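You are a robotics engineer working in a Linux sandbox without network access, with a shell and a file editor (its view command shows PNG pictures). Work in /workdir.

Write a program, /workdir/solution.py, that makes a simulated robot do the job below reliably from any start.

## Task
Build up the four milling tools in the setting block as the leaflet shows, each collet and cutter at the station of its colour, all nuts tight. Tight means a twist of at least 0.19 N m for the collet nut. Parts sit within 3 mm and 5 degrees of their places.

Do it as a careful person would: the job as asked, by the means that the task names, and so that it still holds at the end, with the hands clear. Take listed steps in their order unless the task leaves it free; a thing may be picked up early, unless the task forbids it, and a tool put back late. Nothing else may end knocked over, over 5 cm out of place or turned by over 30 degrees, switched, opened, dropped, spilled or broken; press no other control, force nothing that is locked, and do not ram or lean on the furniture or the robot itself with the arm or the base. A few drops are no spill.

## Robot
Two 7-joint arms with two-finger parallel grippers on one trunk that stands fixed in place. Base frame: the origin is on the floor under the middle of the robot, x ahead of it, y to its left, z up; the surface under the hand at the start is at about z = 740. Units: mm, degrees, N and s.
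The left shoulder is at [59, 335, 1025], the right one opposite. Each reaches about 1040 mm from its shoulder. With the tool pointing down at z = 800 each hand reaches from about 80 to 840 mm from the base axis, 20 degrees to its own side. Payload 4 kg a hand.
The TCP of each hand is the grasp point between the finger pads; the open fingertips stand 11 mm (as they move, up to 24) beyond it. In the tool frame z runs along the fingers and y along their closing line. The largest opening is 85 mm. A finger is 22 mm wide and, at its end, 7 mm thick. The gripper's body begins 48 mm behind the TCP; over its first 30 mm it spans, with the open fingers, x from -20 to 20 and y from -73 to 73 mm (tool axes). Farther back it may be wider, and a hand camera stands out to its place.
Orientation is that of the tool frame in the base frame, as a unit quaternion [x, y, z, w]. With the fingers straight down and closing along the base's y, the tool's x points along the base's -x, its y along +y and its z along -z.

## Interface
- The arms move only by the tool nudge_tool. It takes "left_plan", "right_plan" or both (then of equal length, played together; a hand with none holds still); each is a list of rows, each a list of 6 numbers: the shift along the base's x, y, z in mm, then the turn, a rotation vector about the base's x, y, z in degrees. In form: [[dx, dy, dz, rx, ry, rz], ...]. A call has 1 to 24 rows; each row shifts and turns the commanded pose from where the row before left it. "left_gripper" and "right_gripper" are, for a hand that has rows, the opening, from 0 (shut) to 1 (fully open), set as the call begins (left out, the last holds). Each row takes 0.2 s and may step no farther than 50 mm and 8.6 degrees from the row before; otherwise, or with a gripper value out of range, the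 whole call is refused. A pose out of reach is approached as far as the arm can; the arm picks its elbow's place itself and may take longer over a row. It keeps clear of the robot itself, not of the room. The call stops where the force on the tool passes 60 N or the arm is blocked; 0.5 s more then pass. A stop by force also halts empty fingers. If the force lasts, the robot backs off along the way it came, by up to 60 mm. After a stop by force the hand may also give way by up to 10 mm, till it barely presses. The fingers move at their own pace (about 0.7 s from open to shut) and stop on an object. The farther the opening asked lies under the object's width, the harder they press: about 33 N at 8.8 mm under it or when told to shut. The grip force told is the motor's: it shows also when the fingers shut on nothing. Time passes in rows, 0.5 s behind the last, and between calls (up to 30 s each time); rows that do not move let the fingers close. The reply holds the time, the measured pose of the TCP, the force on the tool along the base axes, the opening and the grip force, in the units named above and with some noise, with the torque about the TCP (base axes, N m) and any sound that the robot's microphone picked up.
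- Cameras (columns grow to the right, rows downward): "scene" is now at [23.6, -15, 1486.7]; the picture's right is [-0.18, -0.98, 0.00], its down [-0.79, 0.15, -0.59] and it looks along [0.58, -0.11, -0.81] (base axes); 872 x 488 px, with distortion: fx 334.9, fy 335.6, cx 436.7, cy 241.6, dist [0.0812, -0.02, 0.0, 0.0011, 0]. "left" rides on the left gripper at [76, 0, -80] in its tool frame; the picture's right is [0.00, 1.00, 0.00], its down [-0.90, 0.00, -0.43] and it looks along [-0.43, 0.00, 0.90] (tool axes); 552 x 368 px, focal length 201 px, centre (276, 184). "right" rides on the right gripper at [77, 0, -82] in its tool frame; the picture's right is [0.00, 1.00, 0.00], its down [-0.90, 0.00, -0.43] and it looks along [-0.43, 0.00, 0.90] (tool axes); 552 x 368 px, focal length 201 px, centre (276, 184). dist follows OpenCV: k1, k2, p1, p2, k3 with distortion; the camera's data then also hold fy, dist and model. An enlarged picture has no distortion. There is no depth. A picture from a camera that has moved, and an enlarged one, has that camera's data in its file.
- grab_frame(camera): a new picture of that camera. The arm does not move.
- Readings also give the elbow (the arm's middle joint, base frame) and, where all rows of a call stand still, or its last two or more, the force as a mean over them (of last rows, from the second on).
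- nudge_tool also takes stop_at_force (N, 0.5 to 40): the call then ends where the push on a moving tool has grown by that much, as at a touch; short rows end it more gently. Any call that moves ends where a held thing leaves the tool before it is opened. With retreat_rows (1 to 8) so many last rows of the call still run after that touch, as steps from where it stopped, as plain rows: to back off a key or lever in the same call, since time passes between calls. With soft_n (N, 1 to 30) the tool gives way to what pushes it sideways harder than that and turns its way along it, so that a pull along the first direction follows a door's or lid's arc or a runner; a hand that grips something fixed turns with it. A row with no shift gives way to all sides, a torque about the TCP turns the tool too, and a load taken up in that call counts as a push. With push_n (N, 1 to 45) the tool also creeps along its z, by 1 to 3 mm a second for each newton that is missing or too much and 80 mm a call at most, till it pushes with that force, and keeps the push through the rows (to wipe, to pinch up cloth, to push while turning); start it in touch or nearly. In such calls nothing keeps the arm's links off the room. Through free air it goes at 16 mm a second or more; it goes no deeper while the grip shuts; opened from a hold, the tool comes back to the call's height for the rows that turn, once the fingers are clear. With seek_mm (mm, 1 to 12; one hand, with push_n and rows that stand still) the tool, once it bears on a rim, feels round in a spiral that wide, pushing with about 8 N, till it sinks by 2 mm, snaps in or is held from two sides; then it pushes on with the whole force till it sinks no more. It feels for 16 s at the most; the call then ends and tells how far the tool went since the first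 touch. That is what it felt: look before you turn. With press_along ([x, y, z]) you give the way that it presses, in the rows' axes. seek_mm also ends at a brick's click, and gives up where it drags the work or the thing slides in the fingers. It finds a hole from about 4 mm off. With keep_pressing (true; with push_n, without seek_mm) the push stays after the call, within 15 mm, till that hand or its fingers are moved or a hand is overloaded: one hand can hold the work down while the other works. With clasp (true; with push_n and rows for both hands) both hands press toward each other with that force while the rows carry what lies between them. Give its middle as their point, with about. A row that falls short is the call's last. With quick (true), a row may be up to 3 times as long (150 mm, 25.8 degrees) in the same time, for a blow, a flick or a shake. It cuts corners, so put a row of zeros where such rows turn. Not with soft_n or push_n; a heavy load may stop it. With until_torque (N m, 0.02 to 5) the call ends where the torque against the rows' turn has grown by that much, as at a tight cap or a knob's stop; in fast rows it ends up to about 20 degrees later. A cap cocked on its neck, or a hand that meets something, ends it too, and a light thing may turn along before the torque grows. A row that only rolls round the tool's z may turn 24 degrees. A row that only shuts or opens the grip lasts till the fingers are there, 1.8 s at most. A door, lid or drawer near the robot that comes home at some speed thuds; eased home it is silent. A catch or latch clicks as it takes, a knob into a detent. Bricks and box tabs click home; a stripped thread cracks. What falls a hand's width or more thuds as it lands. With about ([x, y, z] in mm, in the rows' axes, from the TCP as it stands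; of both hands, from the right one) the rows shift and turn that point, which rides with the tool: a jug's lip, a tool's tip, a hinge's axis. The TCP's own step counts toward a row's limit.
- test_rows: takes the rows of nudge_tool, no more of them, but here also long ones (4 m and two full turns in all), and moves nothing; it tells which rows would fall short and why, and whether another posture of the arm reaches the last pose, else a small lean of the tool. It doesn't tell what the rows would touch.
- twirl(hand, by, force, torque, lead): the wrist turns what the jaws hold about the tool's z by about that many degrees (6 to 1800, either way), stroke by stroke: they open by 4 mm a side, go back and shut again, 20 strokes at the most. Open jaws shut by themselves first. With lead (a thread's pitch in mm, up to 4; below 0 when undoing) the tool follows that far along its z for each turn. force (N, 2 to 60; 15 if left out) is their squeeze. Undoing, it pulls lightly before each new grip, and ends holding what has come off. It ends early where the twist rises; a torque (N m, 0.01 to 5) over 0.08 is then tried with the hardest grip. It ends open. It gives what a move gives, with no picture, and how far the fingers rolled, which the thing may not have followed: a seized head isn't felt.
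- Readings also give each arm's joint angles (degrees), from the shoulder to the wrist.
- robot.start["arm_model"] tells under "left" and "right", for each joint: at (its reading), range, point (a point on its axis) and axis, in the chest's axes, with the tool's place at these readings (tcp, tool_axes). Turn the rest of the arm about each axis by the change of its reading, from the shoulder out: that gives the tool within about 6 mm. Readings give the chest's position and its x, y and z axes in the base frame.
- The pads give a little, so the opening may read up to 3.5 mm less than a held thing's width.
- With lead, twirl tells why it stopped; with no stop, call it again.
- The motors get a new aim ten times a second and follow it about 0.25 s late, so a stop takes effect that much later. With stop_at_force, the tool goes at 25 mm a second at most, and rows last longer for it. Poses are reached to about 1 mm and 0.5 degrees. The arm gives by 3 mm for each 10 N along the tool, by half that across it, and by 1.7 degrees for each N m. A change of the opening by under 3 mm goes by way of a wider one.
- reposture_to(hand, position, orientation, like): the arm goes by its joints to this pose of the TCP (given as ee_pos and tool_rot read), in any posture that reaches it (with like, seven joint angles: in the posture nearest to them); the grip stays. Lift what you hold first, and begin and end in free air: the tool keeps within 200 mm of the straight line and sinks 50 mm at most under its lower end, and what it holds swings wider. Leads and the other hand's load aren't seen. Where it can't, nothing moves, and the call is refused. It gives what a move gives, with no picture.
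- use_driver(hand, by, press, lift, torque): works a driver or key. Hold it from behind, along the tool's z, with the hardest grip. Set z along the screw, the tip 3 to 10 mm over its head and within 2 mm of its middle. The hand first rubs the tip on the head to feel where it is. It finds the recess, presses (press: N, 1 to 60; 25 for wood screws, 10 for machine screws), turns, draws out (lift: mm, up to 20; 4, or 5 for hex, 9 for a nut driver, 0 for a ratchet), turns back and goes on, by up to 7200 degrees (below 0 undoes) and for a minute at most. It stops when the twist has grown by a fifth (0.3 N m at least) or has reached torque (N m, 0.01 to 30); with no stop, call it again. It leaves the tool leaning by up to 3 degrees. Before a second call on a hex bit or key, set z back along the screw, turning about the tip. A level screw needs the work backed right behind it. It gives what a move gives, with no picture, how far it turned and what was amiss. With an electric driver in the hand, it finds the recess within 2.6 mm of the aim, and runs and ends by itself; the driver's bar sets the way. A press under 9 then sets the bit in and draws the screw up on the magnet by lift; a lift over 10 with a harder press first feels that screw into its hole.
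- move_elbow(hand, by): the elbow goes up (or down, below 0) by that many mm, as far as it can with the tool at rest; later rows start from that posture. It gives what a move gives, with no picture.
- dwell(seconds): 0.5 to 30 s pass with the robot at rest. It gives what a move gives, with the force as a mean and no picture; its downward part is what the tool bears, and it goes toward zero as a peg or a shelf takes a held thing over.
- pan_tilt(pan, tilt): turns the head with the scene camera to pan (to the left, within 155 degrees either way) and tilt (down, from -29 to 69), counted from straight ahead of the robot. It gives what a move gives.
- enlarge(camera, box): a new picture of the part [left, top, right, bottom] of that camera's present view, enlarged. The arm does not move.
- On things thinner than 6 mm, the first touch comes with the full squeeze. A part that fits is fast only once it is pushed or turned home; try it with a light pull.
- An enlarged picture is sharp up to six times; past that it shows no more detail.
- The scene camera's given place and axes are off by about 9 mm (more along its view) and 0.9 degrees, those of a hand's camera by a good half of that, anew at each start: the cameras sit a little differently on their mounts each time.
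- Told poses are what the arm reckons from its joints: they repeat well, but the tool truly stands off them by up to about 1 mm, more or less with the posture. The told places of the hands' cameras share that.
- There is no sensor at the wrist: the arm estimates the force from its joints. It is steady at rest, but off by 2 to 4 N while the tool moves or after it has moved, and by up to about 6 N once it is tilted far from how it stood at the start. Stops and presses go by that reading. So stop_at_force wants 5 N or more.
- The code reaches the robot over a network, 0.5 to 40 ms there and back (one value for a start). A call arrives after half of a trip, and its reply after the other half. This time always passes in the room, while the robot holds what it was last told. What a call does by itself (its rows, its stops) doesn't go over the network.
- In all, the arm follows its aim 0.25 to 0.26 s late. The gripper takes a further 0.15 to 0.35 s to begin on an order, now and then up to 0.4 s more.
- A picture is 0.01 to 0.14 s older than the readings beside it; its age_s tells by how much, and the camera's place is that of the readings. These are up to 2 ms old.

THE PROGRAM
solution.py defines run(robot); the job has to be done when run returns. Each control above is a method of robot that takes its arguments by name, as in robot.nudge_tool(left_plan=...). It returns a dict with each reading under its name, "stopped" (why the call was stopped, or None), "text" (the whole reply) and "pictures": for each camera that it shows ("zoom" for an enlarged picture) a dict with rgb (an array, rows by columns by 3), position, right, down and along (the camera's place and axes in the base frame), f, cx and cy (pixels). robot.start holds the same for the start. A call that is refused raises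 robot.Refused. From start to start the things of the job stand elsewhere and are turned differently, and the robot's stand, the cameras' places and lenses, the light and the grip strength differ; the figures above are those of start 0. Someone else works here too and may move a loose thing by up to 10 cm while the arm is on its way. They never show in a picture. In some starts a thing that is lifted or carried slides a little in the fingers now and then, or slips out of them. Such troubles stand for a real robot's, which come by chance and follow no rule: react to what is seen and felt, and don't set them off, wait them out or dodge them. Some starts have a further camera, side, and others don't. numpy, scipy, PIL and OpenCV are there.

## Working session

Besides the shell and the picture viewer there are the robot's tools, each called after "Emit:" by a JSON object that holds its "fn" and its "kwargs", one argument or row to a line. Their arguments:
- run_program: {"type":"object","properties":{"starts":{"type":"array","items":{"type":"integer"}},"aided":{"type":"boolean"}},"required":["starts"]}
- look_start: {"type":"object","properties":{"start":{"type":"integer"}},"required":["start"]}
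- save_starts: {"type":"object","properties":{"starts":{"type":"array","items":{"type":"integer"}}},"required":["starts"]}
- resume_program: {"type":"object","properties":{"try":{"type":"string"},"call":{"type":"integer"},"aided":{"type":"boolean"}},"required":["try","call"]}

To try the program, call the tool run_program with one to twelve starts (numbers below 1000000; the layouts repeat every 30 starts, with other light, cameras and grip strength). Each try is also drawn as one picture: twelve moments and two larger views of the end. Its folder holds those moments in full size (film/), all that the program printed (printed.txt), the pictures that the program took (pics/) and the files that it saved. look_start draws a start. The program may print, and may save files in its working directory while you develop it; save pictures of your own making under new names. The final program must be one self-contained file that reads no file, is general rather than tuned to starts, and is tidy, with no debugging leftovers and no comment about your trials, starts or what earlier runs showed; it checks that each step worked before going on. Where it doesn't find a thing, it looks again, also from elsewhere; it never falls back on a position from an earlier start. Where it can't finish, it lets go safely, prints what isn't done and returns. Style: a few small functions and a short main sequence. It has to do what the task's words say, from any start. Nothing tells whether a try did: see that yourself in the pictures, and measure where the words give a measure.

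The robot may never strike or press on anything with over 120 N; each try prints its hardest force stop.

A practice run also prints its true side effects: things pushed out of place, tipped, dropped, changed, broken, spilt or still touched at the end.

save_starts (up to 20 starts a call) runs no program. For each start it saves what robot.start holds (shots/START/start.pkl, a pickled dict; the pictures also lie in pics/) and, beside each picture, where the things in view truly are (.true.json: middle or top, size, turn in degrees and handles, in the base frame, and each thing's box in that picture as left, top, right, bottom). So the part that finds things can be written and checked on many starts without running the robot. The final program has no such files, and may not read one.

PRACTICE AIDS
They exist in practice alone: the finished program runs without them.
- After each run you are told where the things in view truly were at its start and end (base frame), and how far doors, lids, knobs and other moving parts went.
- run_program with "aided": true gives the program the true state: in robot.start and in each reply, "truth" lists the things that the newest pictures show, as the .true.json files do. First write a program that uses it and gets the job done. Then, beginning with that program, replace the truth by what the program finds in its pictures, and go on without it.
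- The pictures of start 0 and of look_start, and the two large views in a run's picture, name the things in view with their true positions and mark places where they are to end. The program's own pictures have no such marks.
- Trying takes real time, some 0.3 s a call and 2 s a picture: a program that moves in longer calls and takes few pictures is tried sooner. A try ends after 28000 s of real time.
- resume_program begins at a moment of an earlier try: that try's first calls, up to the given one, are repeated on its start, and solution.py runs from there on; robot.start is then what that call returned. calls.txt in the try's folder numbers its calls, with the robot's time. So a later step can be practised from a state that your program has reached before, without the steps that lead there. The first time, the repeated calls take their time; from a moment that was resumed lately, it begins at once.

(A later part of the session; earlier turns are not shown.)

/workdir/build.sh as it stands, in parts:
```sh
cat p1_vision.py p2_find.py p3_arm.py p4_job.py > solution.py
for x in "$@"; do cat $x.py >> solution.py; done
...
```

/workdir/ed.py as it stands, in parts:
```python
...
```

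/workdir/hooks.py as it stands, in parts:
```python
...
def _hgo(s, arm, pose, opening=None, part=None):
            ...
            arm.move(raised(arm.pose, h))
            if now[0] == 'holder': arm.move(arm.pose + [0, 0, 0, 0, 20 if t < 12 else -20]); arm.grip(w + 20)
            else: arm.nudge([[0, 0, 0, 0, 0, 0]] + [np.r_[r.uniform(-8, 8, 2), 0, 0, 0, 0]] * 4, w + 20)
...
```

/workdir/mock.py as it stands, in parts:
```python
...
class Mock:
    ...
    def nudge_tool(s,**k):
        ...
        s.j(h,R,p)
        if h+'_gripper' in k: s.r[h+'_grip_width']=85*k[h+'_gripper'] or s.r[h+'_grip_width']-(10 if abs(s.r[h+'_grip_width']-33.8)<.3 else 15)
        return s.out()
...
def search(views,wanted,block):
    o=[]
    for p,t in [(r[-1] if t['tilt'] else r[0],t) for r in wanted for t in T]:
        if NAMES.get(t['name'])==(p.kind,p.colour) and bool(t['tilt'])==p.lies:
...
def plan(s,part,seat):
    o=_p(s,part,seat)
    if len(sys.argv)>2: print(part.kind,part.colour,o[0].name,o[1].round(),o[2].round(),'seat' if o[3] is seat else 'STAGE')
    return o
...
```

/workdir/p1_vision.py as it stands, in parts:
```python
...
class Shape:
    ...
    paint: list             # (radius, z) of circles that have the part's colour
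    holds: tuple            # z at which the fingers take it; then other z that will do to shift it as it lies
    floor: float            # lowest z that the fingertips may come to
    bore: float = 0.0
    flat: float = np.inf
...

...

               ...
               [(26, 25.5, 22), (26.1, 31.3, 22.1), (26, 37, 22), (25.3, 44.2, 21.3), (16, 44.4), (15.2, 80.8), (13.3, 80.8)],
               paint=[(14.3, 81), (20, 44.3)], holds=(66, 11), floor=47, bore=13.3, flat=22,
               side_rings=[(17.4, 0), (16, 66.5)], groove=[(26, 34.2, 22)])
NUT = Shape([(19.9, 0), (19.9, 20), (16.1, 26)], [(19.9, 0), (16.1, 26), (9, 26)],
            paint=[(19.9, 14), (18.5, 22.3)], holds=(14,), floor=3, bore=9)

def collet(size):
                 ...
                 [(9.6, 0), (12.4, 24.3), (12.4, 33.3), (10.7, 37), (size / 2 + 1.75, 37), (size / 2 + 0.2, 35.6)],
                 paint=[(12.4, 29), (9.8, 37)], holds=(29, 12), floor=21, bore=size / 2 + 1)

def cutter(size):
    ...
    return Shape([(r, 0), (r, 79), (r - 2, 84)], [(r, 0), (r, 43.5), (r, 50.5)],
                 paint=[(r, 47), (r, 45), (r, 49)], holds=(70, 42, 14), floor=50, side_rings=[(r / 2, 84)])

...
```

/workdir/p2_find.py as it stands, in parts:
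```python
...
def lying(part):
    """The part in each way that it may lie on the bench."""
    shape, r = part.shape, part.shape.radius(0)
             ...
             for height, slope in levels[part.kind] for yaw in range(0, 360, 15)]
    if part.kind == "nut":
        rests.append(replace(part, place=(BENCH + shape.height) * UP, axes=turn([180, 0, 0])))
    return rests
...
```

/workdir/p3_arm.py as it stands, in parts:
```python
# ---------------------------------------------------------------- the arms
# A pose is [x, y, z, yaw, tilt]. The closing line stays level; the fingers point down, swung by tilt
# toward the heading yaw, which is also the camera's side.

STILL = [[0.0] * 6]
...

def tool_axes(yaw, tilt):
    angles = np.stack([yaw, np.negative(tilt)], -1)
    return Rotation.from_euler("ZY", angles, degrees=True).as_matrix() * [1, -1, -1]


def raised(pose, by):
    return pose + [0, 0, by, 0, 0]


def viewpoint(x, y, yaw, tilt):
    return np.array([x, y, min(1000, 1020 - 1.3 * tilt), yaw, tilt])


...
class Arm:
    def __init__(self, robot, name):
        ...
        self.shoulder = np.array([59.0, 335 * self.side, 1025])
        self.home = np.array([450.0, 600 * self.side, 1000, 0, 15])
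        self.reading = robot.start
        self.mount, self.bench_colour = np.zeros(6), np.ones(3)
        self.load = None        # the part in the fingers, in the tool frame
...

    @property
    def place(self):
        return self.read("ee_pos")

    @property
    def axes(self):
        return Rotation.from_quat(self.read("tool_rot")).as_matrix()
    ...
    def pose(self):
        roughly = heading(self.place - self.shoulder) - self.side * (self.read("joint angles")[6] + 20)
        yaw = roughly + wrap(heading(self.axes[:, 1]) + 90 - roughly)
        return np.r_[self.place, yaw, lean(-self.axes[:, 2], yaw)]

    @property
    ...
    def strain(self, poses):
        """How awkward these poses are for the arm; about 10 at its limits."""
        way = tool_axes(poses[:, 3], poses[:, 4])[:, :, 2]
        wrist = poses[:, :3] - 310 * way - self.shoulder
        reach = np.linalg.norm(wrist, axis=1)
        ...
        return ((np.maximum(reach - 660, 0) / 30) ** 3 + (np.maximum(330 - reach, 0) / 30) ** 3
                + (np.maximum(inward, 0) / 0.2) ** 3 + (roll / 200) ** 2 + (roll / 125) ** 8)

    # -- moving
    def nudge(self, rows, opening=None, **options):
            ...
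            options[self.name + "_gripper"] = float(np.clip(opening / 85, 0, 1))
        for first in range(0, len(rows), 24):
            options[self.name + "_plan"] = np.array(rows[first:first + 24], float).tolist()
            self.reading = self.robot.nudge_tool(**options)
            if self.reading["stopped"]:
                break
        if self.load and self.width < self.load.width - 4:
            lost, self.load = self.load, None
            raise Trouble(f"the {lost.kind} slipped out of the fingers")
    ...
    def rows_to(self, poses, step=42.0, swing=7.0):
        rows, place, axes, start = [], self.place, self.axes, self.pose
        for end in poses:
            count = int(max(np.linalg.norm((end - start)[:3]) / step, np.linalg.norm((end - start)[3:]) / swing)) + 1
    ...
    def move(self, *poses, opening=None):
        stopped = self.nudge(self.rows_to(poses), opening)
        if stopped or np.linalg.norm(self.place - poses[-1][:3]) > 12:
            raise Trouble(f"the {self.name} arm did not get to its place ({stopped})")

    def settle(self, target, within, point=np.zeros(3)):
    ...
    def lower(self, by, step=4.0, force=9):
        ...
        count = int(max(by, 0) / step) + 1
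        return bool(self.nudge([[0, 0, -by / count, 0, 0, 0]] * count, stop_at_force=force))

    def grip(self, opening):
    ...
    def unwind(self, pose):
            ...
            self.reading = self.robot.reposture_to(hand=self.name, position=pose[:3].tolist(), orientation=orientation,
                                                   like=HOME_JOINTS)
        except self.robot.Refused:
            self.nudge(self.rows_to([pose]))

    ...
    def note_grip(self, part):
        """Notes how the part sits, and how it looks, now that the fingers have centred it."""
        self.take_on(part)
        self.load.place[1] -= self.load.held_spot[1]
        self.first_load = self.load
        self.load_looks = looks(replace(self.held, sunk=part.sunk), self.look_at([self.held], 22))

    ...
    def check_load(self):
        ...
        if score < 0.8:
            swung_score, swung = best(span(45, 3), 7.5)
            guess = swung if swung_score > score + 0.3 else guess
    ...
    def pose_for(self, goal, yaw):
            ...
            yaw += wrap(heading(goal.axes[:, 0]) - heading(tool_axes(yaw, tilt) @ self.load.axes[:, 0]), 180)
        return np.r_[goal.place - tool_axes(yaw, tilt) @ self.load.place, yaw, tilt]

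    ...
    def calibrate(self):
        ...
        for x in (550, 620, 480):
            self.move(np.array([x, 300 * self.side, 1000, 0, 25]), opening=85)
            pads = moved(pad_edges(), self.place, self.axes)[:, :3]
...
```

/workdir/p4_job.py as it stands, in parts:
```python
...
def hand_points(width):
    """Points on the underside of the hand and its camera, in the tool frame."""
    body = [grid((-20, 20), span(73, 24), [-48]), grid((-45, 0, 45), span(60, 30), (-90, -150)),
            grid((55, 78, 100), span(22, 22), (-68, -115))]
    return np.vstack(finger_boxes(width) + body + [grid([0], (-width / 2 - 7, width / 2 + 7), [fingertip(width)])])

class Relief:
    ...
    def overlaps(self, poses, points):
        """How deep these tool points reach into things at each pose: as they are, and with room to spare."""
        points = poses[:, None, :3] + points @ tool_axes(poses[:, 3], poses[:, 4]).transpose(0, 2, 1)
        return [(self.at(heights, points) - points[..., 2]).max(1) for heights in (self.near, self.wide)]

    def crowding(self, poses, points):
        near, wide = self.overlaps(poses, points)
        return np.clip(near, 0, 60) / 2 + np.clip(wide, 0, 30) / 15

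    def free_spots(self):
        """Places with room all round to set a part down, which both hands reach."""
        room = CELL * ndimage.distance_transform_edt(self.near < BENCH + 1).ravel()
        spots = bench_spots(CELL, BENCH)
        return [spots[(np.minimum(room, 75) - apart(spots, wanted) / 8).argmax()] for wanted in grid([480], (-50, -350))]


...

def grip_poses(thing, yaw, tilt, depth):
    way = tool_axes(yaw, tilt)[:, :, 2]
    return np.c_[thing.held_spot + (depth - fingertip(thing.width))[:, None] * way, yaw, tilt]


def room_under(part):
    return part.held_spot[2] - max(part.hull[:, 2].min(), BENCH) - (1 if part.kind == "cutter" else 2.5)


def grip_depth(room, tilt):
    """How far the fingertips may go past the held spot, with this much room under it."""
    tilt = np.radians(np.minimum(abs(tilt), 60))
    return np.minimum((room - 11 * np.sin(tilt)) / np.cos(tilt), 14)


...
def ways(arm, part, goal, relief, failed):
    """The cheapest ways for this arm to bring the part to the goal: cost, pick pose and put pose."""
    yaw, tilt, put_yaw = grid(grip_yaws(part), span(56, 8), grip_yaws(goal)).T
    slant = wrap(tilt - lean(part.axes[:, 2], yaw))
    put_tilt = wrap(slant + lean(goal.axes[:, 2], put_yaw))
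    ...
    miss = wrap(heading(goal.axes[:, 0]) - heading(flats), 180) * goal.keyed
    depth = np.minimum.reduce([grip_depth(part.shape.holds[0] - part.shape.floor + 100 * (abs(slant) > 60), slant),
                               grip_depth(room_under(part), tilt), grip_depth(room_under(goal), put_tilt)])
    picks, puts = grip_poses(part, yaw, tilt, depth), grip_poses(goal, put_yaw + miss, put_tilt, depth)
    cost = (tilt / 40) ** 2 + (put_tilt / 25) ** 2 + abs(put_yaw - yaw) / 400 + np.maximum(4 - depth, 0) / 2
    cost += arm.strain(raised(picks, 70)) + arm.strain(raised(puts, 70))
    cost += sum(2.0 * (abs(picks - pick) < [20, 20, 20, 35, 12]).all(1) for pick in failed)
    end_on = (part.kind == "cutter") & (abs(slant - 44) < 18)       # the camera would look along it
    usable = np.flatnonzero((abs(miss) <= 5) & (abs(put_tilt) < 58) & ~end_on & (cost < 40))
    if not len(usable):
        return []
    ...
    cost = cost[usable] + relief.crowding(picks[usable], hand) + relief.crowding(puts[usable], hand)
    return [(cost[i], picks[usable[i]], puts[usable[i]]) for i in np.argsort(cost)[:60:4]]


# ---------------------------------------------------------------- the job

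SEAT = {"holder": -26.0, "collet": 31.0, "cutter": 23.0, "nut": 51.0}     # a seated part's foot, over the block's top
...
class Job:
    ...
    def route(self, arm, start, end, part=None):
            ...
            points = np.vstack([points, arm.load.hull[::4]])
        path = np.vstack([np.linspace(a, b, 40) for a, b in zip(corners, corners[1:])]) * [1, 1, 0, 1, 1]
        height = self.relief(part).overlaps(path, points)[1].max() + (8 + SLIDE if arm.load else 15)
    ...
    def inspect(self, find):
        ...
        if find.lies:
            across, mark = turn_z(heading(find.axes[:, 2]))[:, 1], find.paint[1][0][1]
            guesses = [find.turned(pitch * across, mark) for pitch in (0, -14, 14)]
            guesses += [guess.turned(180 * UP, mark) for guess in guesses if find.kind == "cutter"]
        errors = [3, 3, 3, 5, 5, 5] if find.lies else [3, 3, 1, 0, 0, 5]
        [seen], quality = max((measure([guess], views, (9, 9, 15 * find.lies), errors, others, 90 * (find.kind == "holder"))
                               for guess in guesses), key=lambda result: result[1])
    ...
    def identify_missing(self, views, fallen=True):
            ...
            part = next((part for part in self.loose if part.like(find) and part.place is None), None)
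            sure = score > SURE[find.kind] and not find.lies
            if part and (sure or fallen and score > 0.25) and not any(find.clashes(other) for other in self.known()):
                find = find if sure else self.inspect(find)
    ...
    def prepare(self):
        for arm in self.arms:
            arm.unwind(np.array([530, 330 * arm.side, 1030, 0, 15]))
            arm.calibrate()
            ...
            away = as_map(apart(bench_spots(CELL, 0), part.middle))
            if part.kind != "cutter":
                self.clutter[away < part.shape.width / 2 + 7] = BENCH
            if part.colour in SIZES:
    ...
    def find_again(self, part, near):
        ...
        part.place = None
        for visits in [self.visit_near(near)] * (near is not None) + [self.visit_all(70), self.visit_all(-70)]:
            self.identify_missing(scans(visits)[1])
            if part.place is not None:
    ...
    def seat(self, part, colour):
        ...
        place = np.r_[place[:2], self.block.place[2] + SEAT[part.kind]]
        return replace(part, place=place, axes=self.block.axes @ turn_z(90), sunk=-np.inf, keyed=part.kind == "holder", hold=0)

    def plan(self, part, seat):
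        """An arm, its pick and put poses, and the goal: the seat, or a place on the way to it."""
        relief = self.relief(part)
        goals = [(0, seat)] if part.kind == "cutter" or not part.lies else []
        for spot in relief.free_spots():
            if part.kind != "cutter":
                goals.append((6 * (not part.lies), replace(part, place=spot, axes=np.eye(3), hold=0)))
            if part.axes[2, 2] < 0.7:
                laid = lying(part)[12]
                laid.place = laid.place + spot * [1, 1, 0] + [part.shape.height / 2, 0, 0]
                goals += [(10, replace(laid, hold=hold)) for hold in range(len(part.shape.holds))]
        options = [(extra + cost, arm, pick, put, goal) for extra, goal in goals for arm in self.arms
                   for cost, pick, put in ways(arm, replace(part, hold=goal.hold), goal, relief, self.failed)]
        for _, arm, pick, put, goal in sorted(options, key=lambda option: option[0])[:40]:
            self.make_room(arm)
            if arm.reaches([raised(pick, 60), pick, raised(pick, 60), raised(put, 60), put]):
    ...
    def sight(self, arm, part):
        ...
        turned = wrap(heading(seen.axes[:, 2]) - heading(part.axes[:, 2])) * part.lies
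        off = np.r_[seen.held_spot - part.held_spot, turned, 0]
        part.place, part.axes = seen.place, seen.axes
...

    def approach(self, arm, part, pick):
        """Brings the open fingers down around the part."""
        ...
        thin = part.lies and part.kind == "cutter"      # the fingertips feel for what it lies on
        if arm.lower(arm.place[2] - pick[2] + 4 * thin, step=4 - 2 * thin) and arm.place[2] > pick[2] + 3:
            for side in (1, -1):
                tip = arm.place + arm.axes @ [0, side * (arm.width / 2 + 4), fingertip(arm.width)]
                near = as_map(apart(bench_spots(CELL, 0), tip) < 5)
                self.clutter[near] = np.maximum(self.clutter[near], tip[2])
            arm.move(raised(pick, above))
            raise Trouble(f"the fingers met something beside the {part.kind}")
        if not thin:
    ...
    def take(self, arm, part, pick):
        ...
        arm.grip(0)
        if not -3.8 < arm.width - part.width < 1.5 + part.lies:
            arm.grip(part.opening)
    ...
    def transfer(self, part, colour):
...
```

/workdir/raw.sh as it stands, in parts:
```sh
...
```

```bash
cd /workdir && grep -h 'commanded pose' runs/01[2-6]_*/log.txt | grep -v STOP | sed 's/.*\] *\[/[/' | cut -c1-260 | sort | uniq -c | sort -rn | head -5; grep -h 'commanded pose' runs/01[2-6]_*/log.txt | grep -vc STOP;  grep -h 'joints allow' runs/0*/printed.txt | cut -c1-420 | head -3; grep -h 'short' runs/01[2-6]_*/log.txt | grep -v ' test ' | cut -c1-330 | head -5
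```

```text
      1 [256 240] X transfer the right arm did not get to its place (stopped in row 8 (right hand): the force on the tool passed its limit at 78 N (the readings are from after the stop); the commanded pose is now the measured one)
      1 [233 237] X transfer the right arm did not get to its place (stopped in row 8 (right hand): the force on the tool passed its limit at 77 N (the readings are from after the stop); the commanded pose is now the measured one)
      1 [210 234] X transfer the right arm did not get to its place (stopped in row 8 (right hand): the force on the tool passed its limit at 81 N (the readings are from after the stop); the commanded pose is now the measured one)
      1 [188 231] X transfer the right arm did not get to its place (stopped in row 8 (right hand): the force on the tool passed its limit at 82 N (the readings are from after the stop); the commanded pose is now the measured one)
      1 [167 228] X transfer the right arm did not get to its place (stopped in row 8 (right hand): the force on the tool passed its limit at 66 N (the readings are from after the stop); the commanded pose is now the measured one)
8
 t 2.7 [ 400.7  449.1 1050.1] [0. 0. 0.] F [-0.8, 1.9, 0.2] T [-0.41, 0.02, -0.12] w 85.2 0.2 J [-73.9, 22.4, -75.5, 95.8, 22.1, 79.2, 175.2] stop None ["left joints allow a turn about the tool's z of: [40.0, -360.0]"]
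left joints allow a turn about the tool's z of: [40.0, -360.0]
 t 4.2 [600.1 -89.4 950. ] [-0.   0.2 -0.1] F [-1.4, -0.6, 0.3] T [0.18, -0.32, -0.03] w 85.2 0.0 J [5.5, 49.8, -44.7, 59.4, 32.8, 82.2, 136.8] stop None ["right joints allow a turn about the tool's z of: [350.0, -50.0]"]
[95 118]   . nudge r 18 [170.8 670.3 -19.2] {'right_gripper': 1.0} -> [523.4 -35.6 986.5] F [-1.   0.9  2.3] w 85.0  ['right hand out of reach, approached as far as the arm can: row 13 (row 13: joint 1 at its end (1 is at the shoulder); short by 28.0 mm and 0.0 degrees)']
[298 348]   . nudge r 7 [-160.2 -169.8  -45.4] {'right_gripper': 1.0} -> [ 491.2 -263.2  957. ] F [-0.5  0.6 -0.7] w 84.8  ['right hand out of reach, approached as far as the arm can: row 6 (row 6: joint 4 at its end (1 is at the shoulder); short by 10.0 mm and 1.0 degrees)']
[386 401]   . nudge r 7 [-160.  -170.   -46.2] {'right_gripper': 1.0} -> [ 491.2 -263.2  956.6] F [-0.9 -0.8 -0.7] w 85.2  ['right hand out of reach, approached as far as the arm can: row 6 (row 6: joint 4 at its end (1 is at the shoulder); short by 10.0 mm and 2.0 degrees)']
[462 445]   . nudge r 6 [  8.6 190.6  45.2] {'right_gripper': 1.0} -> [ 487.3 -357.8  966.2] F [-1.5 -0.5 -0.2] w 85.2  ["right hand out of reach, approached as far as the arm can: row 2 (row 2: the arm can't take that pose from this posture; short by 25.0 mm and 4.0 degrees)"]
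[119 141]   . nudge r 21 [-104.4 -143.    51.1]  -> [733.5 -98.3 875.2] F [-0.9 -0.4 -4.9] w 31.6  ['right hand out of reach, approached as far as the arm can: row 2 (row 2: joint 1 at its end (1 is at the shoulder); short by 12.0 mm and 0.0 degrees)']
```

```bash
cd /workdir && grep -n '^\[18[2-4] ' runs/016_start44/log.txt | cut -c1-400; bash raw.sh 44 196 203 200; ls runs/016_start44/film | head -20; head -c 600 runs/016_start44/calls.txt
```

```text
121:[182 287]   . nudge l 24 [ -45.8 -590.5   92.3]  -> [ 674.6 -307.   890.5] F [-2.1 -1.7 -6.4] w 31.3 J [ 58  63  29  51 -43  25  20]  
122:[183 288]   . nudge l 2 [  0.    0.  -34.5]  -> [ 674.2 -306.6  860.6] F [-2.8 -0.8 -5.3] w 30.4 J [ 57  65  26  53 -44  21  22]  
123:[184 293]   . nudge l 24 [ 46.7 586.8 -19.5]  -> [723.2 276.3 863.2] F [-2.8 -1.1 -1.8] w 30.4 J [-25  51 -20  88 -60  33 115]  
[196 309] . nudge l 1 [0. 0. 0.] {'left': 0.0} -> [725.4 272.2 812.8] F [-2.1 0.8 -0.4] w 30.4 J [-24 56 -20 88 -62 30 120] 
[198 315] . nudge l 24 [ -48.9 -581.3 71.1] -> [ 675.1 -306.4 866.6] F [-5.2 0.5 -3.7] w 30.4 J [ 48 63 13 52 -45 22 42] 
[199 316] . nudge l 1 [0. 0. 0.] -> [ 677.4 -308.2 884.6] F [-0.5 0.3 -4.4] w 30.4 J [ 48 62 13 51 -45 23 41] 
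[200 316] M 16 check_load holder q 0.75 p 0.86 moved [-0.3 0.3 1.1] at [ 680.9 -313.4 811.8] err [-0.9 0.6 0.3] tilt 0.3/0 yaw 0.4
[200 316] LOAD 1.77 1.77 slid [-0.2 -0.1 0.1] swung 0
[201 316] M 17 check_station block q 0.30 p 0.00 moved [-0.9 1. 0. ] at [ 679.6 -199.6 779. ] 
[202 317] . nudge l 2 [-1.6 0. -4. ] -> [ 675.6 -308.4 880.6] F [-1.5 1.6 -4.3] w 30.4 J [ 47 62 12 52 -45 22 42] 
[203 319] . nudge l 7 [ 0. 0. -25.8] {'sf': 9} -> [ 675.2 -308.3 854.5] F [-2.9 1.3 -5.2] w 30.4 J [ 46 64 9 53 -46 19 45] 
00_0s.png
01_30s.png
02_47s.png
03_124s.png
04_172s.png
05_222s.png
06_260s.png
07_326s.png
08_386s.png
09_481s.png
10_563s.png
11_691s.png
1 8.5 s reposture_to
2 9.7 s nudge_tool
3 9.7 s enlarge
4 9.7 s enlarge
5 18.1 s reposture_to
6 19.2 s nudge_tool
7 19.2 s enlarge
8 19.3 s enlarge
9 22.1 s nudge_tool
10 23.6 s nudge_tool
11 23.6 s enlarge
12 23.7 s enlarge
13 23.7 s enlarge
14 23.8 s enlarge
15 23.8 s enlarge
16 26.7 s nudge_tool
17 26.8 s enlarge
18 26.8 s enlarge
19 26.9 s enlarge
20 26.9 s enlarge
21 26.9 s enlarge
22 29.9 s nudge_tool
23 29.9 s enlarge
24 30.0 s enlarge
25 30.0 s enlarge
26 30.0 s enlarge
27 30.1 s enlarge
28 31.6 s nudge_tool
29 31.7 s enlarge
30 31.7 s enlarge
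31 31.7 s enlarge
32 31.8 s enlarge
33 31.
```

```bash
cd /workdir && cat > t18.py <<'EOF'
import re,glob,numpy as np
num=lambda s:np.array([float(x) for x in re.findall(r'-?\d+\.?\d*',s)])
n=0
for f in sorted(glob.glob('runs/01[456]_*/log.txt')):
    last={}
    for l in open(f):
        m=re.match(r'\[(\d+) \d+\]\s+\. (\w+) ([lr]) (\d+) \[([^\]]*)\].*-> \[([^\]]*)\] F \[([^\]]*)\].* J \[([^\]]*)\](.*)',l)
        if not m: continue
        c,k,h,rows,s,p,F,J,rest=m.groups(); p=num(p)
        if k=='nudge' and h in last and not rest.strip() and 'push_n' not in l:
            miss=p-last[h]-num(s); n+=1
            if np.linalg.norm(miss)>7: print(f[5:16],c,h,rows,num(s).round(),'at',p.round(),'miss',miss.round(),'F',num(F).round(),'J',num(J).astype(int))
        last[h]=p
print(n)
EOF
python3 t18.py | cut -c1-190 | tail -32
```

```text
014_start3/ 90 l 11 [  0.   0. -31.] at [ 678. -133.  833.] miss [ 1. -1.  7.] F [-2. -0.  3.] J [ 31  59 -10  53   8  43   3]
015_start32 86 l 3 [ 0.  0. 55.] at [858.  56. 859.] miss [ -1.   0. -10.] F [ 1. -2. -7.] J [ 10  61 -14  54   2  26  15]
015_start32 88 l 1 [0. 0. 0.] at [857.  56. 869.] miss [ 2. -1. 13.] F [ 3. -0.  0.] J [17 79 -9  1  4 76 13]
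015_start32 142 r 24 [ 500.  499. -140.] at [948. -99. 896.] miss [-3.  3. 37.] F [-20.  -4.  31.] J [ 36  71  45  50 -35  13 -11]
015_start39 254 r 24 [ 498.  426. -178.] at [948. -24. 830.] miss [-0.  0.  8.] F [-8. -5. 10.] J [ 32  77  25  37  19  18 -52]
015_start39 256 r 16 [-241. -186.  128.] at [ 708. -211.  949.] miss [ 1. -1. -9.] F [-2. -5.  1.] J [ 14  31  11 105  77 -14 -72]
016_start33 106 l 3 [ 0.  0. 46.] at [ 679. -136.  876.] miss [ 0. -0. -7.] F [-0.  1.  1.] J [ 28  59 -18  48  12  52   8]
016_start44 182 l 24 [ -46. -590.   92.] at [ 675. -307.  890.] miss [ -1.   3. -26.] F [-2. -2. -6.] J [ 58  63  29  51 -43  25  20]
016_start44 184 l 24 [ 47. 587. -20.] at [723. 276. 863.] miss [ 2. -4. 22.] F [-3. -1. -2.] J [-25  51 -20  88 -60  33 115]
016_start44 198 l 24 [ -49. -581.   71.] at [ 675. -306.  867.] miss [ -1.   3. -17.] F [-5.  0. -4.] J [ 48  63  13  52 -45  22  42]
016_start44 199 l 1 [0. 0. 0.] at [ 677. -308.  885.] miss [ 2. -2. 18.] F [-0.  0. -4.] J [ 48  62  13  51 -45  23  41]
016_start46 136 l 24 [-107. -562.  105.] at [ 626. -261.  910.] miss [-1. -0. -9.] F [ 2. -1. -7.] J [ 54  59  32  47 -44  51  32]
016_start46 137 l 2 [  0.   0. -34.] at [ 627. -263.  890.] miss [ 1. -2. 15.] F [-1.  1. -1.] J [ 54  60  30  49 -45  48  33]
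016_start46 422 l 1 [0. 0. 0.] at [446. 366. 789.] miss [ 2. -0.  8.] F [ 2.  1. 20.] J [-32  35 -11 128 -60  19 132]
4764
```

```bash
cd /workdir && python3 -c "
import cv2,numpy as np
ims=[cv2.imread(f) for f in ('runs/016_start44/film/05_222s.png','runs/016_start44/film/08_386s.png')]
print(ims[0].shape); cv2.imwrite('v/a.png',np.hstack(ims))"
```

```text
(400, 640, 3)
```

View /workdir/v/a.png

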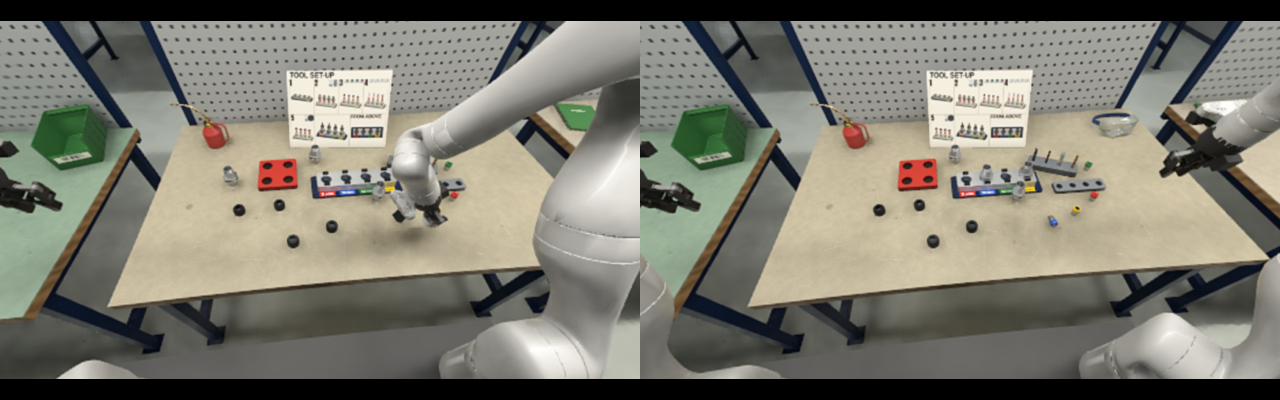

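```bash
cd /workdir && for i in 1_vision 2_find 3_arm 4_job; do cp p$i.py p${i:0:1}.bak; done && cat > e1.py <<'EOF'
from ed import edit
edit('p1_vision.py',
('''    holds: tuple            # z at which the fingers take it; then other z that will do to shift it as it lies
    floor: float            # lowest z that the fingertips may come to
''','''    holds: tuple            # z at which the fingers take it: as it stands; to right it; then others, to shift it as it lies
    floor: float            # lowest z that the fingertips may come to as it stands
'''),
('holds=(66, 11)','holds=(66, 34.5)'),('holds=(14,), floor=3','holds=(14, 14), floor=3'),('holds=(29, 12)','holds=(29, 31, 12)'),('holds=(70, 42, 14)','holds=(70, 70, 42, 14)'),
('''    @property
    def paint(self):''','''    @property
    def fallen(self):
        return bool(self.axes[2, 2] < 0.7)

    @property
    def paint(self):'''))
edit('p2_find.py',
('''    if part.kind == "nut":
        rests.append''','''    if part.kind != "cutter":
        rests.append'''),
('"""The part in each way that it may lie on the bench."""','"""The part in each way that it may come to rest when it falls: on its side, or on its head."""'))
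edit('p3_arm.py',
('''# A pose is [x, y, z, yaw, tilt]. The closing line stays level; the fingers point down, swung by tilt
# toward the heading yaw, which is also the camera's side.
''','''# A pose is [x, y, z, yaw, tilt, bank]. The fingers point down, swung by tilt toward the heading yaw, which is
# also the camera's side. Their closing line is level, unless bank rolls the hand about that heading.
'''),
('''def tool_axes(yaw, tilt):
    angles = np.stack([yaw, np.negative(tilt)], -1)
    return Rotation.from_euler("ZY", angles, degrees=True).as_matrix() * [1, -1, -1]


def raised(pose, by):
    return pose + [0, 0, by, 0, 0]


def viewpoint(x, y, yaw, tilt):
    return np.array([x, y, min(1000, 1020 - 1.3 * tilt), yaw, tilt])
''','''def tool_axes(yaw, tilt, bank=0):
    angles = np.stack(np.broadcast_arrays(yaw, bank, np.negative(tilt)), -1)
    return Rotation.from_euler("ZXY", angles, degrees=True).as_matrix() * [1, -1, -1]


def raised(poses, by):
    """Moved up by so much; where the hand banks, up as the hand sees it."""
    down = tool_axes(poses[..., 3], 0, poses[..., 5])[..., 2]
    return poses - by * np.concatenate([down, 0 * down], -1)


def viewpoint(x, y, yaw, tilt):
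    return np.array([x, y, min(1000, 1020 - 1.3 * tilt), yaw, tilt, 0])
'''),
('''        self.home = np.array([450.0, 600 * self.side, 1000, 0, 15])
        self.reading = robot.start
''','''        self.home = viewpoint(450, 600 * self.side, 0, 15)
        self.reading = robot.start
        self.lag = np.zeros(3)  # how far the hand has fallen short of its commanded place
'''),
('''        roughly = heading(self.place - self.shoulder) - self.side * (self.read("joint angles")[6] + 20)
        yaw = roughly + wrap(heading(self.axes[:, 1]) + 90 - roughly)
        return np.r_[self.place, yaw, lean(-self.axes[:, 2], yaw)]
''','''        yaw, bank, tilt = Rotation.from_matrix(self.axes * [1, -1, -1]).as_euler("ZXY", degrees=True) * [1, 1, -1]
        roughly = heading(self.place - self.shoulder) - self.side * (self.read("joint angles")[6] + 20) * (tilt < 60)
        return np.r_[self.place, roughly + wrap(yaw - roughly), tilt, round(bank, -1)]
'''),
('''        way = tool_axes(poses[:, 3], poses[:, 4])[:, :, 2]
        wrist =''','''        way = tool_axes(*poses[:, 3:].T)[:, :, 2]
        wrist ='''),
('''                + (np.maximum(inward, 0) / 0.2) ** 3 + (roll / 200) ** 2 + (roll / 125) ** 8)
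''','''                + (np.maximum(200 - wrist[:, 0], 0) / 60) ** 2 + (np.maximum(inward, 0) / 0.2) ** 3
                + (roll / 200) ** 2 + (roll / 125) ** 8)
'''),
('''        for first in range(0, len(rows), 24):
            options[self.name + "_plan"] = np.array(rows[first:first + 24], float).tolist()
            self.reading = self.robot.nudge_tool(**options)
            if self.reading["stopped"]:
                break
        if self.load and self.width < self.load.width - 4:
''','''        aim = self.place + self.lag + np.sum(rows, 0)[:3]
        for first in range(0, len(rows), 24):
            options[self.name + "_plan"] = np.array(rows[first:first + 24], float).tolist()
            self.reading = self.robot.nudge_tool(**options)
            if self.reading["stopped"]:
                break
        short = np.linalg.norm(aim - self.place) > 8 and not self.reading["stopped"] and "push_n" not in options
        self.lag = (aim - self.place) * short
        if self.load and self.width < self.load.width / 2:
'''),
('''        rows, place, axes, start = [], self.place, self.axes, self.pose
''','''        rows, place, axes = [], self.place + self.lag, self.axes
        start = np.r_[place, self.pose[3:]]
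'''),
('''        stopped = self.nudge(self.rows_to(poses), opening)
''','''        stopped = self.nudge(self.rows_to(poses), opening)
        if self.lag.any():
            stopped = self.nudge(STILL * 8)
'''),
('''        return bool(self.nudge([[0, 0, -by / count, 0, 0, 0]] * count, stop_at_force=force))
''','''        return bool(self.nudge([raised(self.pose, -by / count) - self.pose] * count, stop_at_force=force))
'''),
('''                                                   like=HOME_JOINTS)
''','''                                                   like=HOME_JOINTS)
            self.lag = np.zeros(3)
'''),
('''        """Notes how the part sits, and how it looks, now that the fingers have centred it."""
        self.take_on(part)
        self.load.place[1] -= self.load.held_spot[1]
        self.first_load = self.load
''','''        """Notes how the part sits, and how it looks, now that the fingers have centred and squared it."""
        self.take_on(part)
        axis, spot = self.load.axes[:, 2], self.load.held_spot
        square = turn(np.degrees(np.cross(axis, axis * [1, 0, 1])))
        self.first_load = self.load = self.load.carried(spot * [0, -1, 0], square, spot)
'''),
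('swung_score, swung = best(span(45, 3), 7.5)','swung_score, swung = best(span(45, 3), 10)'),
('self.load.place, yaw, tilt]','self.load.place, yaw, tilt, 0]'),
('np.array([x, 300 * self.side, 1000, 0, 25])','np.array([x, 300 * self.side, 1000, 0, 25, 0])'))
edit('p4_job.py',
('''    """Points on the underside of the hand and its camera, in the tool frame."""
    body = [grid((-20, 20), span(73, 24), [-48]), grid((-45, 0, 45), span(60, 30), (-90, -150)),
            grid((55, 78, 100), span(22, 22), (-68, -115))]
''','''    """Points on the outside of the hand, its wrist and its camera, in the tool frame."""
    body = [grid((-20, 20), span(73, 24), [-48]), grid((-42, 0, 42), span(60, 30), (-82, -150)),
            grid((-55, 55), span(50, 50), (-200, -260, -320)), grid((55, 78, 100), span(22, 22), (-68, -115))]
'''),
('''points @ tool_axes(poses[:, 3], poses[:, 4]).transpose(0, 2, 1)
        return [(self.at(heights, points) - points[..., 2]).max(1) for heights in (self.near, self.wide)]

    def crowding(self, poses, points):
        near, wide = self.overlaps(poses, points)
        return np.clip(near, 0, 60) / 2 + np.clip(wide, 0, 30) / 15

    def free_spots(self):
        """Places with room all round to set a part down, which both hands reach."""
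        room = CELL * ndimage.distance_transform_edt(self.near < BENCH + 1).ravel()
        spots = bench_spots(CELL, BENCH)
        return [spots[(np.minimum(room, 75) - apart(spots, wanted) / 8).argmax()] for wanted in grid([480], (-50, -350))]
''','''points @ tool_axes(*poses[:, 3:].T).transpose(0, 2, 1)
        return [(self.at(heights, points) - points[..., 2]).max(1) for heights in (self.near, self.wide)]

    def crowding(self, poses, points):
        """A cost for coming near things; a forbidding one if more than the fingertips would come near the bench."""
        near, wide = self.overlaps(poses, points)
        lowest = poses[:, 2] + (tool_axes(*poses[:, 3:].T)[:, 2] @ points[points[:, 2] < -40].T).min(1)
        return np.clip(near, 0, 60) / 2 + np.clip(wide, 0, 30) / 15 + 100 * (lowest < BENCH + 8)

    @property
    def room(self):
        """For each cell, how far it is from the nearest thing."""
        return CELL * ndimage.distance_transform_edt(self.near < BENCH + 1)

    def free_spots(self):
        """Places with room all round to set a part down, within easy reach."""
        spots, room = bench_spots(CELL, BENCH), np.minimum(self.room.ravel(), 65)
        return [spots[(room - apart(spots, wanted) / 6).argmax()] for wanted in grid([520], (150, -100, -350))]
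'''),
('''def grip_poses(thing, yaw, tilt, depth):
    way = tool_axes(yaw, tilt)[:, :, 2]
    return np.c_[thing.held_spot + (depth - fingertip(thing.width))[:, None] * way, yaw, tilt]


def room_under(part):
    return part.held_spot[2] - max(part.hull[:, 2].min(), BENCH) - (1 if part.kind == "cutter" else 2.5)


def grip_depth(room, tilt):
    """How far the fingertips may go past the held spot, with this much room under it."""
    tilt = np.radians(np.minimum(abs(tilt), 60))
    return np.minimum((room - 11 * np.sin(tilt)) / np.cos(tilt), 14)
''','''def grip_poses(thing, depth, *angles):
    yaw, tilt, bank, depth = np.broadcast_arrays(*angles, depth)
    way = tool_axes(yaw, tilt, bank)[:, :, 2]
    return np.c_[thing.held_spot + (depth - fingertip(thing.width))[:, None] * way, yaw, tilt, bank]


def grip_depth(part, tilt, bank):
    """How far the fingertips may go past the held spot."""
    tilt, bank = np.radians(abs(tilt)), np.radians(abs(bank))
    room = part.shape.holds[0] - part.shape.floor
    if part.fallen:
        room = part.held_spot[2] - max(part.hull[:, 2].min(), BENCH) - (1 if part.kind == "cutter" else 2.5)
    room = (room - (part.opening / 2 + 7) * np.sin(bank)) / np.cos(bank)
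    return np.minimum((room - 11 * np.sin(tilt)) / np.cos(tilt), 14)
'''),
('''    yaw, tilt, put_yaw = grid(grip_yaws(part), span(56, 8), grip_yaws(goal)).T
''','''    banks = span(20 * (part.lies and part.kind == "holder"), 10)
    yaw, tilt, bank, put_yaw = grid(grip_yaws(part), span(56, 8), banks, grip_yaws(goal)).T
'''),
('''    depth = np.minimum.reduce([grip_depth(part.shape.holds[0] - part.shape.floor + 100 * (abs(slant) > 60), slant),
                               grip_depth(room_under(part), tilt), grip_depth(room_under(goal), put_tilt)])
    picks, puts = grip_poses(part, yaw, tilt, depth), grip_poses(goal, put_yaw + miss, put_tilt, depth)
    cost = (tilt / 40) ** 2 + (put_tilt / 25) ** 2 + abs(put_yaw - yaw) / 400 + np.maximum(4 - depth, 0) / 2
    cost += arm.strain(raised(picks, 70)) + arm.strain(raised(puts, 70))
    cost += sum(2.0 * (abs(picks - pick) < [20, 20, 20, 35, 12]).all(1) for pick in failed)
    end_on = (part.kind == "cutter") & (abs(slant - 44) < 18)       # the camera would look along it
    usable = np.flatnonzero((abs(miss) <= 5) & (abs(put_tilt) < 58) & ~end_on & (cost < 40))
''','''    depth = grip_depth(part, tilt, bank)
    picks, puts = grip_poses(part, depth, yaw, tilt, bank), grip_poses(goal, depth, put_yaw + miss, put_tilt, 0)
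    cost = (tilt / 40) ** 2 + (put_tilt / (25 + 45 * part.fallen)) ** 2 + (bank / 15) ** 2 + abs(put_yaw - yaw) / 400
    cost += np.maximum(4 + 6 * part.fallen - depth, 0) / 2 + arm.strain(raised(picks, 70)) + arm.strain(raised(puts, 70))
    cost += sum(2.0 * (abs(picks - pick) < [20, 20, 20, 35, 12, 15]).all(1) for pick in failed)
    end_on = (part.kind == "cutter") & (abs(slant - 44) < 18)       # the camera would look along it
    usable = np.flatnonzero((abs(miss) <= 5) & (-58 < put_tilt) & (put_tilt < 93) & ~end_on & (cost < 40))
'''),
('for i in np.argsort(cost)[:60:4]]','for i in np.argsort(cost)[:60:4] if cost[i] < 100]'),
('* [1, 1, 0, 1, 1]','* [1, 1, 0, 1, 1, 1]'),
('''            across, mark = turn_z(heading(find.axes[:, 2]))[:, 1], find.paint[1][0][1]
            guesses = [find.turned(pitch * across, mark) for pitch in (0, -14, 14)]
            guesses += [guess.turned(180 * UP, mark) for guess in guesses if find.kind == "cutter"]
        errors = [3, 3, 3, 5, 5, 5] if find.lies else [3, 3, 1, 0, 0, 5]
''','''            thin, mark = find.kind == "cutter", find.paint[1][0][1]        # a cutter may lean, and look alike at both ends
            across = turn_z(heading(find.axes[:, 2]))[:, 1]
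            guesses = [find.turned(pitch * across, mark).turned((swing + flip) * UP, mark)
                       for pitch, swing, flip in grid(span(14 * thin, 14), span(8, 4 + 4 * thin), (0, 180)[:1 + thin])]
        errors = [3, 3, 2, 3, 3, 3] if find.lies else [3, 3, 1, 0, 0, 5]
'''),
('''            sure = score > SURE[find.kind] and not find.lies
''','''            sure = score > SURE[find.kind] and not find.fallen
'''),
('np.array([530, 330 * arm.side, 1030, 0, 15])','np.array([530, 330 * arm.side, 1030, 0, 15, 0])'),
('''sunk=-np.inf, keyed=part.kind == "holder", hold=0)

    def plan(self, part, seat):
        """An arm, its pick and put poses, and the goal: the seat, or a place on the way to it."""
        relief = self.relief(part)
        goals = [(0, seat)] if part.kind == "cutter" or not part.lies else []
        for spot in relief.free_spots():
            if part.kind != "cutter":
                goals.append((6 * (not part.lies), replace(part, place=spot, axes=np.eye(3), hold=0)))
            if part.axes[2, 2] < 0.7:
                laid = lying(part)[12]
                laid.place = laid.place + spot * [1, 1, 0] + [part.shape.height / 2, 0, 0]
                goals += [(10, replace(laid, hold=hold)) for hold in range(len(part.shape.holds))]
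        options = [(extra + cost, arm, pick, put, goal) for extra, goal in goals for arm in self.arms
                   for cost, pick, put in ways(arm, replace(part, hold=goal.hold), goal, relief, self.failed)]
        for _, arm, pick, put, goal in sorted(options, key=lambda option: option[0])[:40]:
''','''sunk=-np.inf,
                       keyed=part.kind == "holder", hold=int(part.fallen))

    def plan(self, part, seat):
        """An arm, its pick and put poses, and the goal: the seat, or a place on the way to it."""
        relief = self.relief(part)
        goals = [] if part.fallen and part.kind == "holder" else [(0, seat)]
        goals += [stop for spot in relief.free_spots() for stop in stopovers(part, spot)]
        options = [(extra + cost, arm, pick, put, goal) for extra, goal in goals for arm in self.arms
                   for cost, pick, put in ways(arm, replace(part, hold=goal.hold), goal, relief, self.failed)]
        for _, arm, pick, put, goal in sorted(options, key=lambda option: option[0])[:80]:
'''),
('''# ---------------------------------------------------------------- the job
''','''def stopovers(part, spot):
    """Ways to set the part down at this spot for a better grip, each after its cost."""
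    if part.kind != "cutter":
        yield 6, replace(part, place=spot, axes=np.eye(3), hold=int(part.fallen))
    if part.fallen and not (part.lies and apart(part.middle, spot) < 30):
        for laid in lying(part)[:13:12]:
            place = laid.place + (spot - laid.middle) * [1, 1, 0]
            yield from ((12, replace(laid, place=place, hold=hold)) for hold in range(1, len(part.shape.holds)))


# ---------------------------------------------------------------- the job
'''),
('turned, 0]','turned, 0, 0]'),
('''        if arm.lower(arm.place[2] - pick[2] + 4 * thin, step=4 - 2 * thin) and arm.place[2] > pick[2] + 3:
            for side in (1, -1):
                tip = arm.place + arm.axes @ [0, side * (arm.width / 2 + 4), fingertip(arm.width)]
                near = as_map(apart(bench_spots(CELL, 0), tip) < 5)
                self.clutter[near] = np.maximum(self.clutter[near], tip[2])
            arm.move(raised(pick, above))
''','''        if arm.lower(np.linalg.norm(arm.place - pick[:3]) + 4 * thin, step=4 - 2 * thin) and arm.place[2] > pick[2] + 3:
            self.back_off(arm, part)
            arm.move(raised(arm.pose, above))
'''),
('''    def approach(self, arm, part, pick):''','''    def back_off(self, arm, part):
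        """Notes what the finger on the more crowded side has met, and rolls a lying part away from it."""
        middle, room = arm.place + fingertip(arm.width) * arm.axes[:, 2], self.relief(part).room
        away = max((arm.axes[:, 1], -arm.axes[:, 1]), key=lambda way: Relief.at(room, middle + 35 * way)) * [1, 1, 0]
        met = as_map(apart(bench_spots(CELL, 0), middle - (arm.width / 2 + 4) * away) < 5)
        self.clutter[met] = np.maximum(self.clutter[met], middle[2])
        if part.lies and middle[2] < part.held_spot[2] + part.width / 3:
            arm.nudge([[0, 0, 2.5, 0, 0, 0]] + [np.r_[3 * away, 0, 0, 0]] * 6, stop_at_force=9)
            part.place = part.place + (arm.place - middle) @ away * away

    def approach(self, arm, part, pick):'''),
('''        if not -3.8 < arm.width - part.width < 1.5 + part.lies:
''','''        if not min(part.width, 2 * part.shape.flat) - 3.8 < arm.width < part.width + 1.5 + part.fallen:
'''),
('''            if apart(arm.place, put) > 20:
''','''            if goal is not seat or apart(arm.place, put) > 20:
'''),
('grip_poses(nut, span(90, 30), np.zeros(7), np.full(7, NUT.holds[0] - NUT.floor))','grip_poses(nut, NUT.holds[0] - NUT.floor, span(90, 30), 0, 0)'))
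edit('hooks.py',('20 if t < 12 else -20])','20 if t < 12 else -20, 0])'))
EOF
python3 e1.py && python3 mock.py 2 v | cut -c1-150 && python3 mock.py 5 v | cut -c1-150
```

```text
holder steel left [898. 147. 813. -20.  40.   0.] [ 627. -131.  826.  -59.   40.    0.] seat
holder steel left [859.  56. 813. -30.  40.   0.] [ 626. -207.  826.  -52.   40.    0.] seat
holder steel right [ 749. -120.  814.    0.   16.    0.] [ 629. -290.  828.   77.   16.    0.] seat
holder steel right [ 769. -285.  814.  -10.   16.    0.] [ 628. -366.  828.   46.   16.    0.] seat
collet red right [ 418. -543.  784.    0.    0.    0.] [ 630. -136.  854.    0.    0.    0.] seat
collet blue right [ 422. -383.  784.    0.    0.    0.] [ 630. -212.  854.    0.    0.    0.] seat
holder steel left [824. 112. 814. -10.  24.   0.] [ 629. -132.  827.  -80.   24.    0.] seat
holder steel right [392. -24. 815.  60.   0.   0.] [ 630. -212.  828.   33.    0.    0.] seat
holder steel right [734. -98. 814.   0.  16.   0.] [ 629. -290.  828.   65.   16.    0.] seat
holder steel right [ 738. -231.  815.    0.    8.    0.] [ 629. -365.  828.   53.    8.    0.] seat
collet red right [ 417. -526.  784.    0.    0.    0.] [ 630. -136.  854.    0.    0.    0.] seat
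collet blue right [ 526. -290.  784.    0.    0.    0.] [ 630. -212.  854.    0.    0.    0.] seat
collet green right [ 659. -595.  784.    0.    0.    0.] [ 630. -288.  854.    0.    0.    0.] seat
collet yellow right [ 442. -397.  784.    0.    0.    0.] [ 630. -364.  854.    0.    0.    0.] seatTraceback (most recent call last):
  File "/workdir/mock.py", line 44, in <module>
    m=Mock(); run(m); print(m.n,'calls',m.rows,'rows')
              ~~~^^^
  File "<string>", line 487, in run
  File "<string>", line 439, in fit_part
  File "<string>", line 251, in find_again
  File "<string>", line 193, in visit_near
  File "<string>", line 193, in <lambda>
  File "<string>", line 56, in apart
TypeError: 'NoneType' object is not subscriptable
Traceback (most recent call last):
  File "/workdir/mock.py", line 44, in <module>
    m=Mock(); run(m); print(m.n,'calls',m.rows,'rows')
              ~~~^^^
  File "<string>", line 487, in run
  File "<string>", line 439, in fit_part
  File "<string>", line 251, in find_again
  File "<string>", line 193, in visit_near
  File "<string>", line 193, in <lambda>
  File "<string>", line 56, in apart
TypeError: 'NoneType' object is not subscriptable
```

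```bash
cd /workdir && cat > e1.py <<'EOF'
from ed import edit
edit('p4_job.py',
('''        for visits in [self.visit_near(near)] * (near is not None) + [self.visit_all(70), self.visit_all(-70)]:
''','''        rounds = [self.visit_all(70), self.visit_all(-70)]
        for visits in rounds if near is None else [self.visit_near(near), *rounds]:
'''))
edit('mock.py',("(r[-1] if t['tilt'] else r[0],t)","(r[min(1,len(r)-1)] if t['tilt'] else r[0],t)"),
("s.r[h+'_grip_width']-(10 if abs(s.r[h+'_grip_width']-33.8)<.3 else 15)","s.w"),
("    o=_p(s,part,seat)\n","    o=_p(s,part,seat); m.w=replace(part,hold=o[3].hold).width-1\n"))
EOF
python3 e1.py && python3 mock.py 2 v | cut -c1-150 | tail -11 && python3 mock.py 5 v | cut -c1-150 | tail -9
```

```text
collet green right [ 576. -713.  766.  -85.    0.    0.] [ 618. -295.  842.   30.   84.    0.] seat
collet yellow right [ 512. -508.  784.    0.    0.    0.] [ 630. -364.  854.    0.    0.    0.] seat
cutter red right [ 726. -509.  823.   20.    8.    0.] [ 629. -136.  881.   20.    8.    0.] seat
cutter blue right [ 667. -590.  823.   20.    8.    0.] [ 629. -212.  881.   20.    8.    0.] seat
cutter green right [ 753. -468.  823.   10.   16.    0.] [ 627. -288.  881.   10.   16.    0.] seat
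cutter yellow right [ 697. -549.  823.   10.    8.    0.] [ 629. -364.  881.   10.    8.    0.] seat
nut black left [594. 232. 768. -40.  16.   0.] [ 627. -133.  858.  -40.   16.    0.] seat
nut black right [384. -20. 766.  20.   0.   0.] [ 630. -212.  856.    0.    0.    0.] seat
nut black right [ 440. -120.  766.    0.    0.    0.] [ 630. -288.  856.    0.    0.    0.] seat
nut black right [ 520. -195.  767.   50.    8.    0.] [ 628. -364.  857.    0.    8.    0.] seat
198 calls 1459 rows
collet green right [ 659. -595.  784.    0.    0.    0.] [ 630. -288.  854.    0.    0.    0.] seat
collet yellow right [ 442. -397.  784.    0.    0.    0.] [ 630. -364.  854.    0.    0.    0.] seat
cutter blue right [ 754. -523.  823.   10.   16.    0.] [ 627. -212.  881.   10.   16.    0.] seat
cutter green right [ 695. -386.  823.   20.    0.    0.] [ 630. -288.  881.   20.    0.    0.] seat
nut black right [539. 139. 767.  20.   8.   0.] [ 628. -212.  857.    0.    8.    0.] seat
nut black right [395.  87. 766.  20.   0.   0.] [ 630. -288.  856.    0.    0.    0.] seat
The red tool is not finished: the cutter was not found.
The yellow tool is not finished: the cutter was not found.
203 calls 1476 rows
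```

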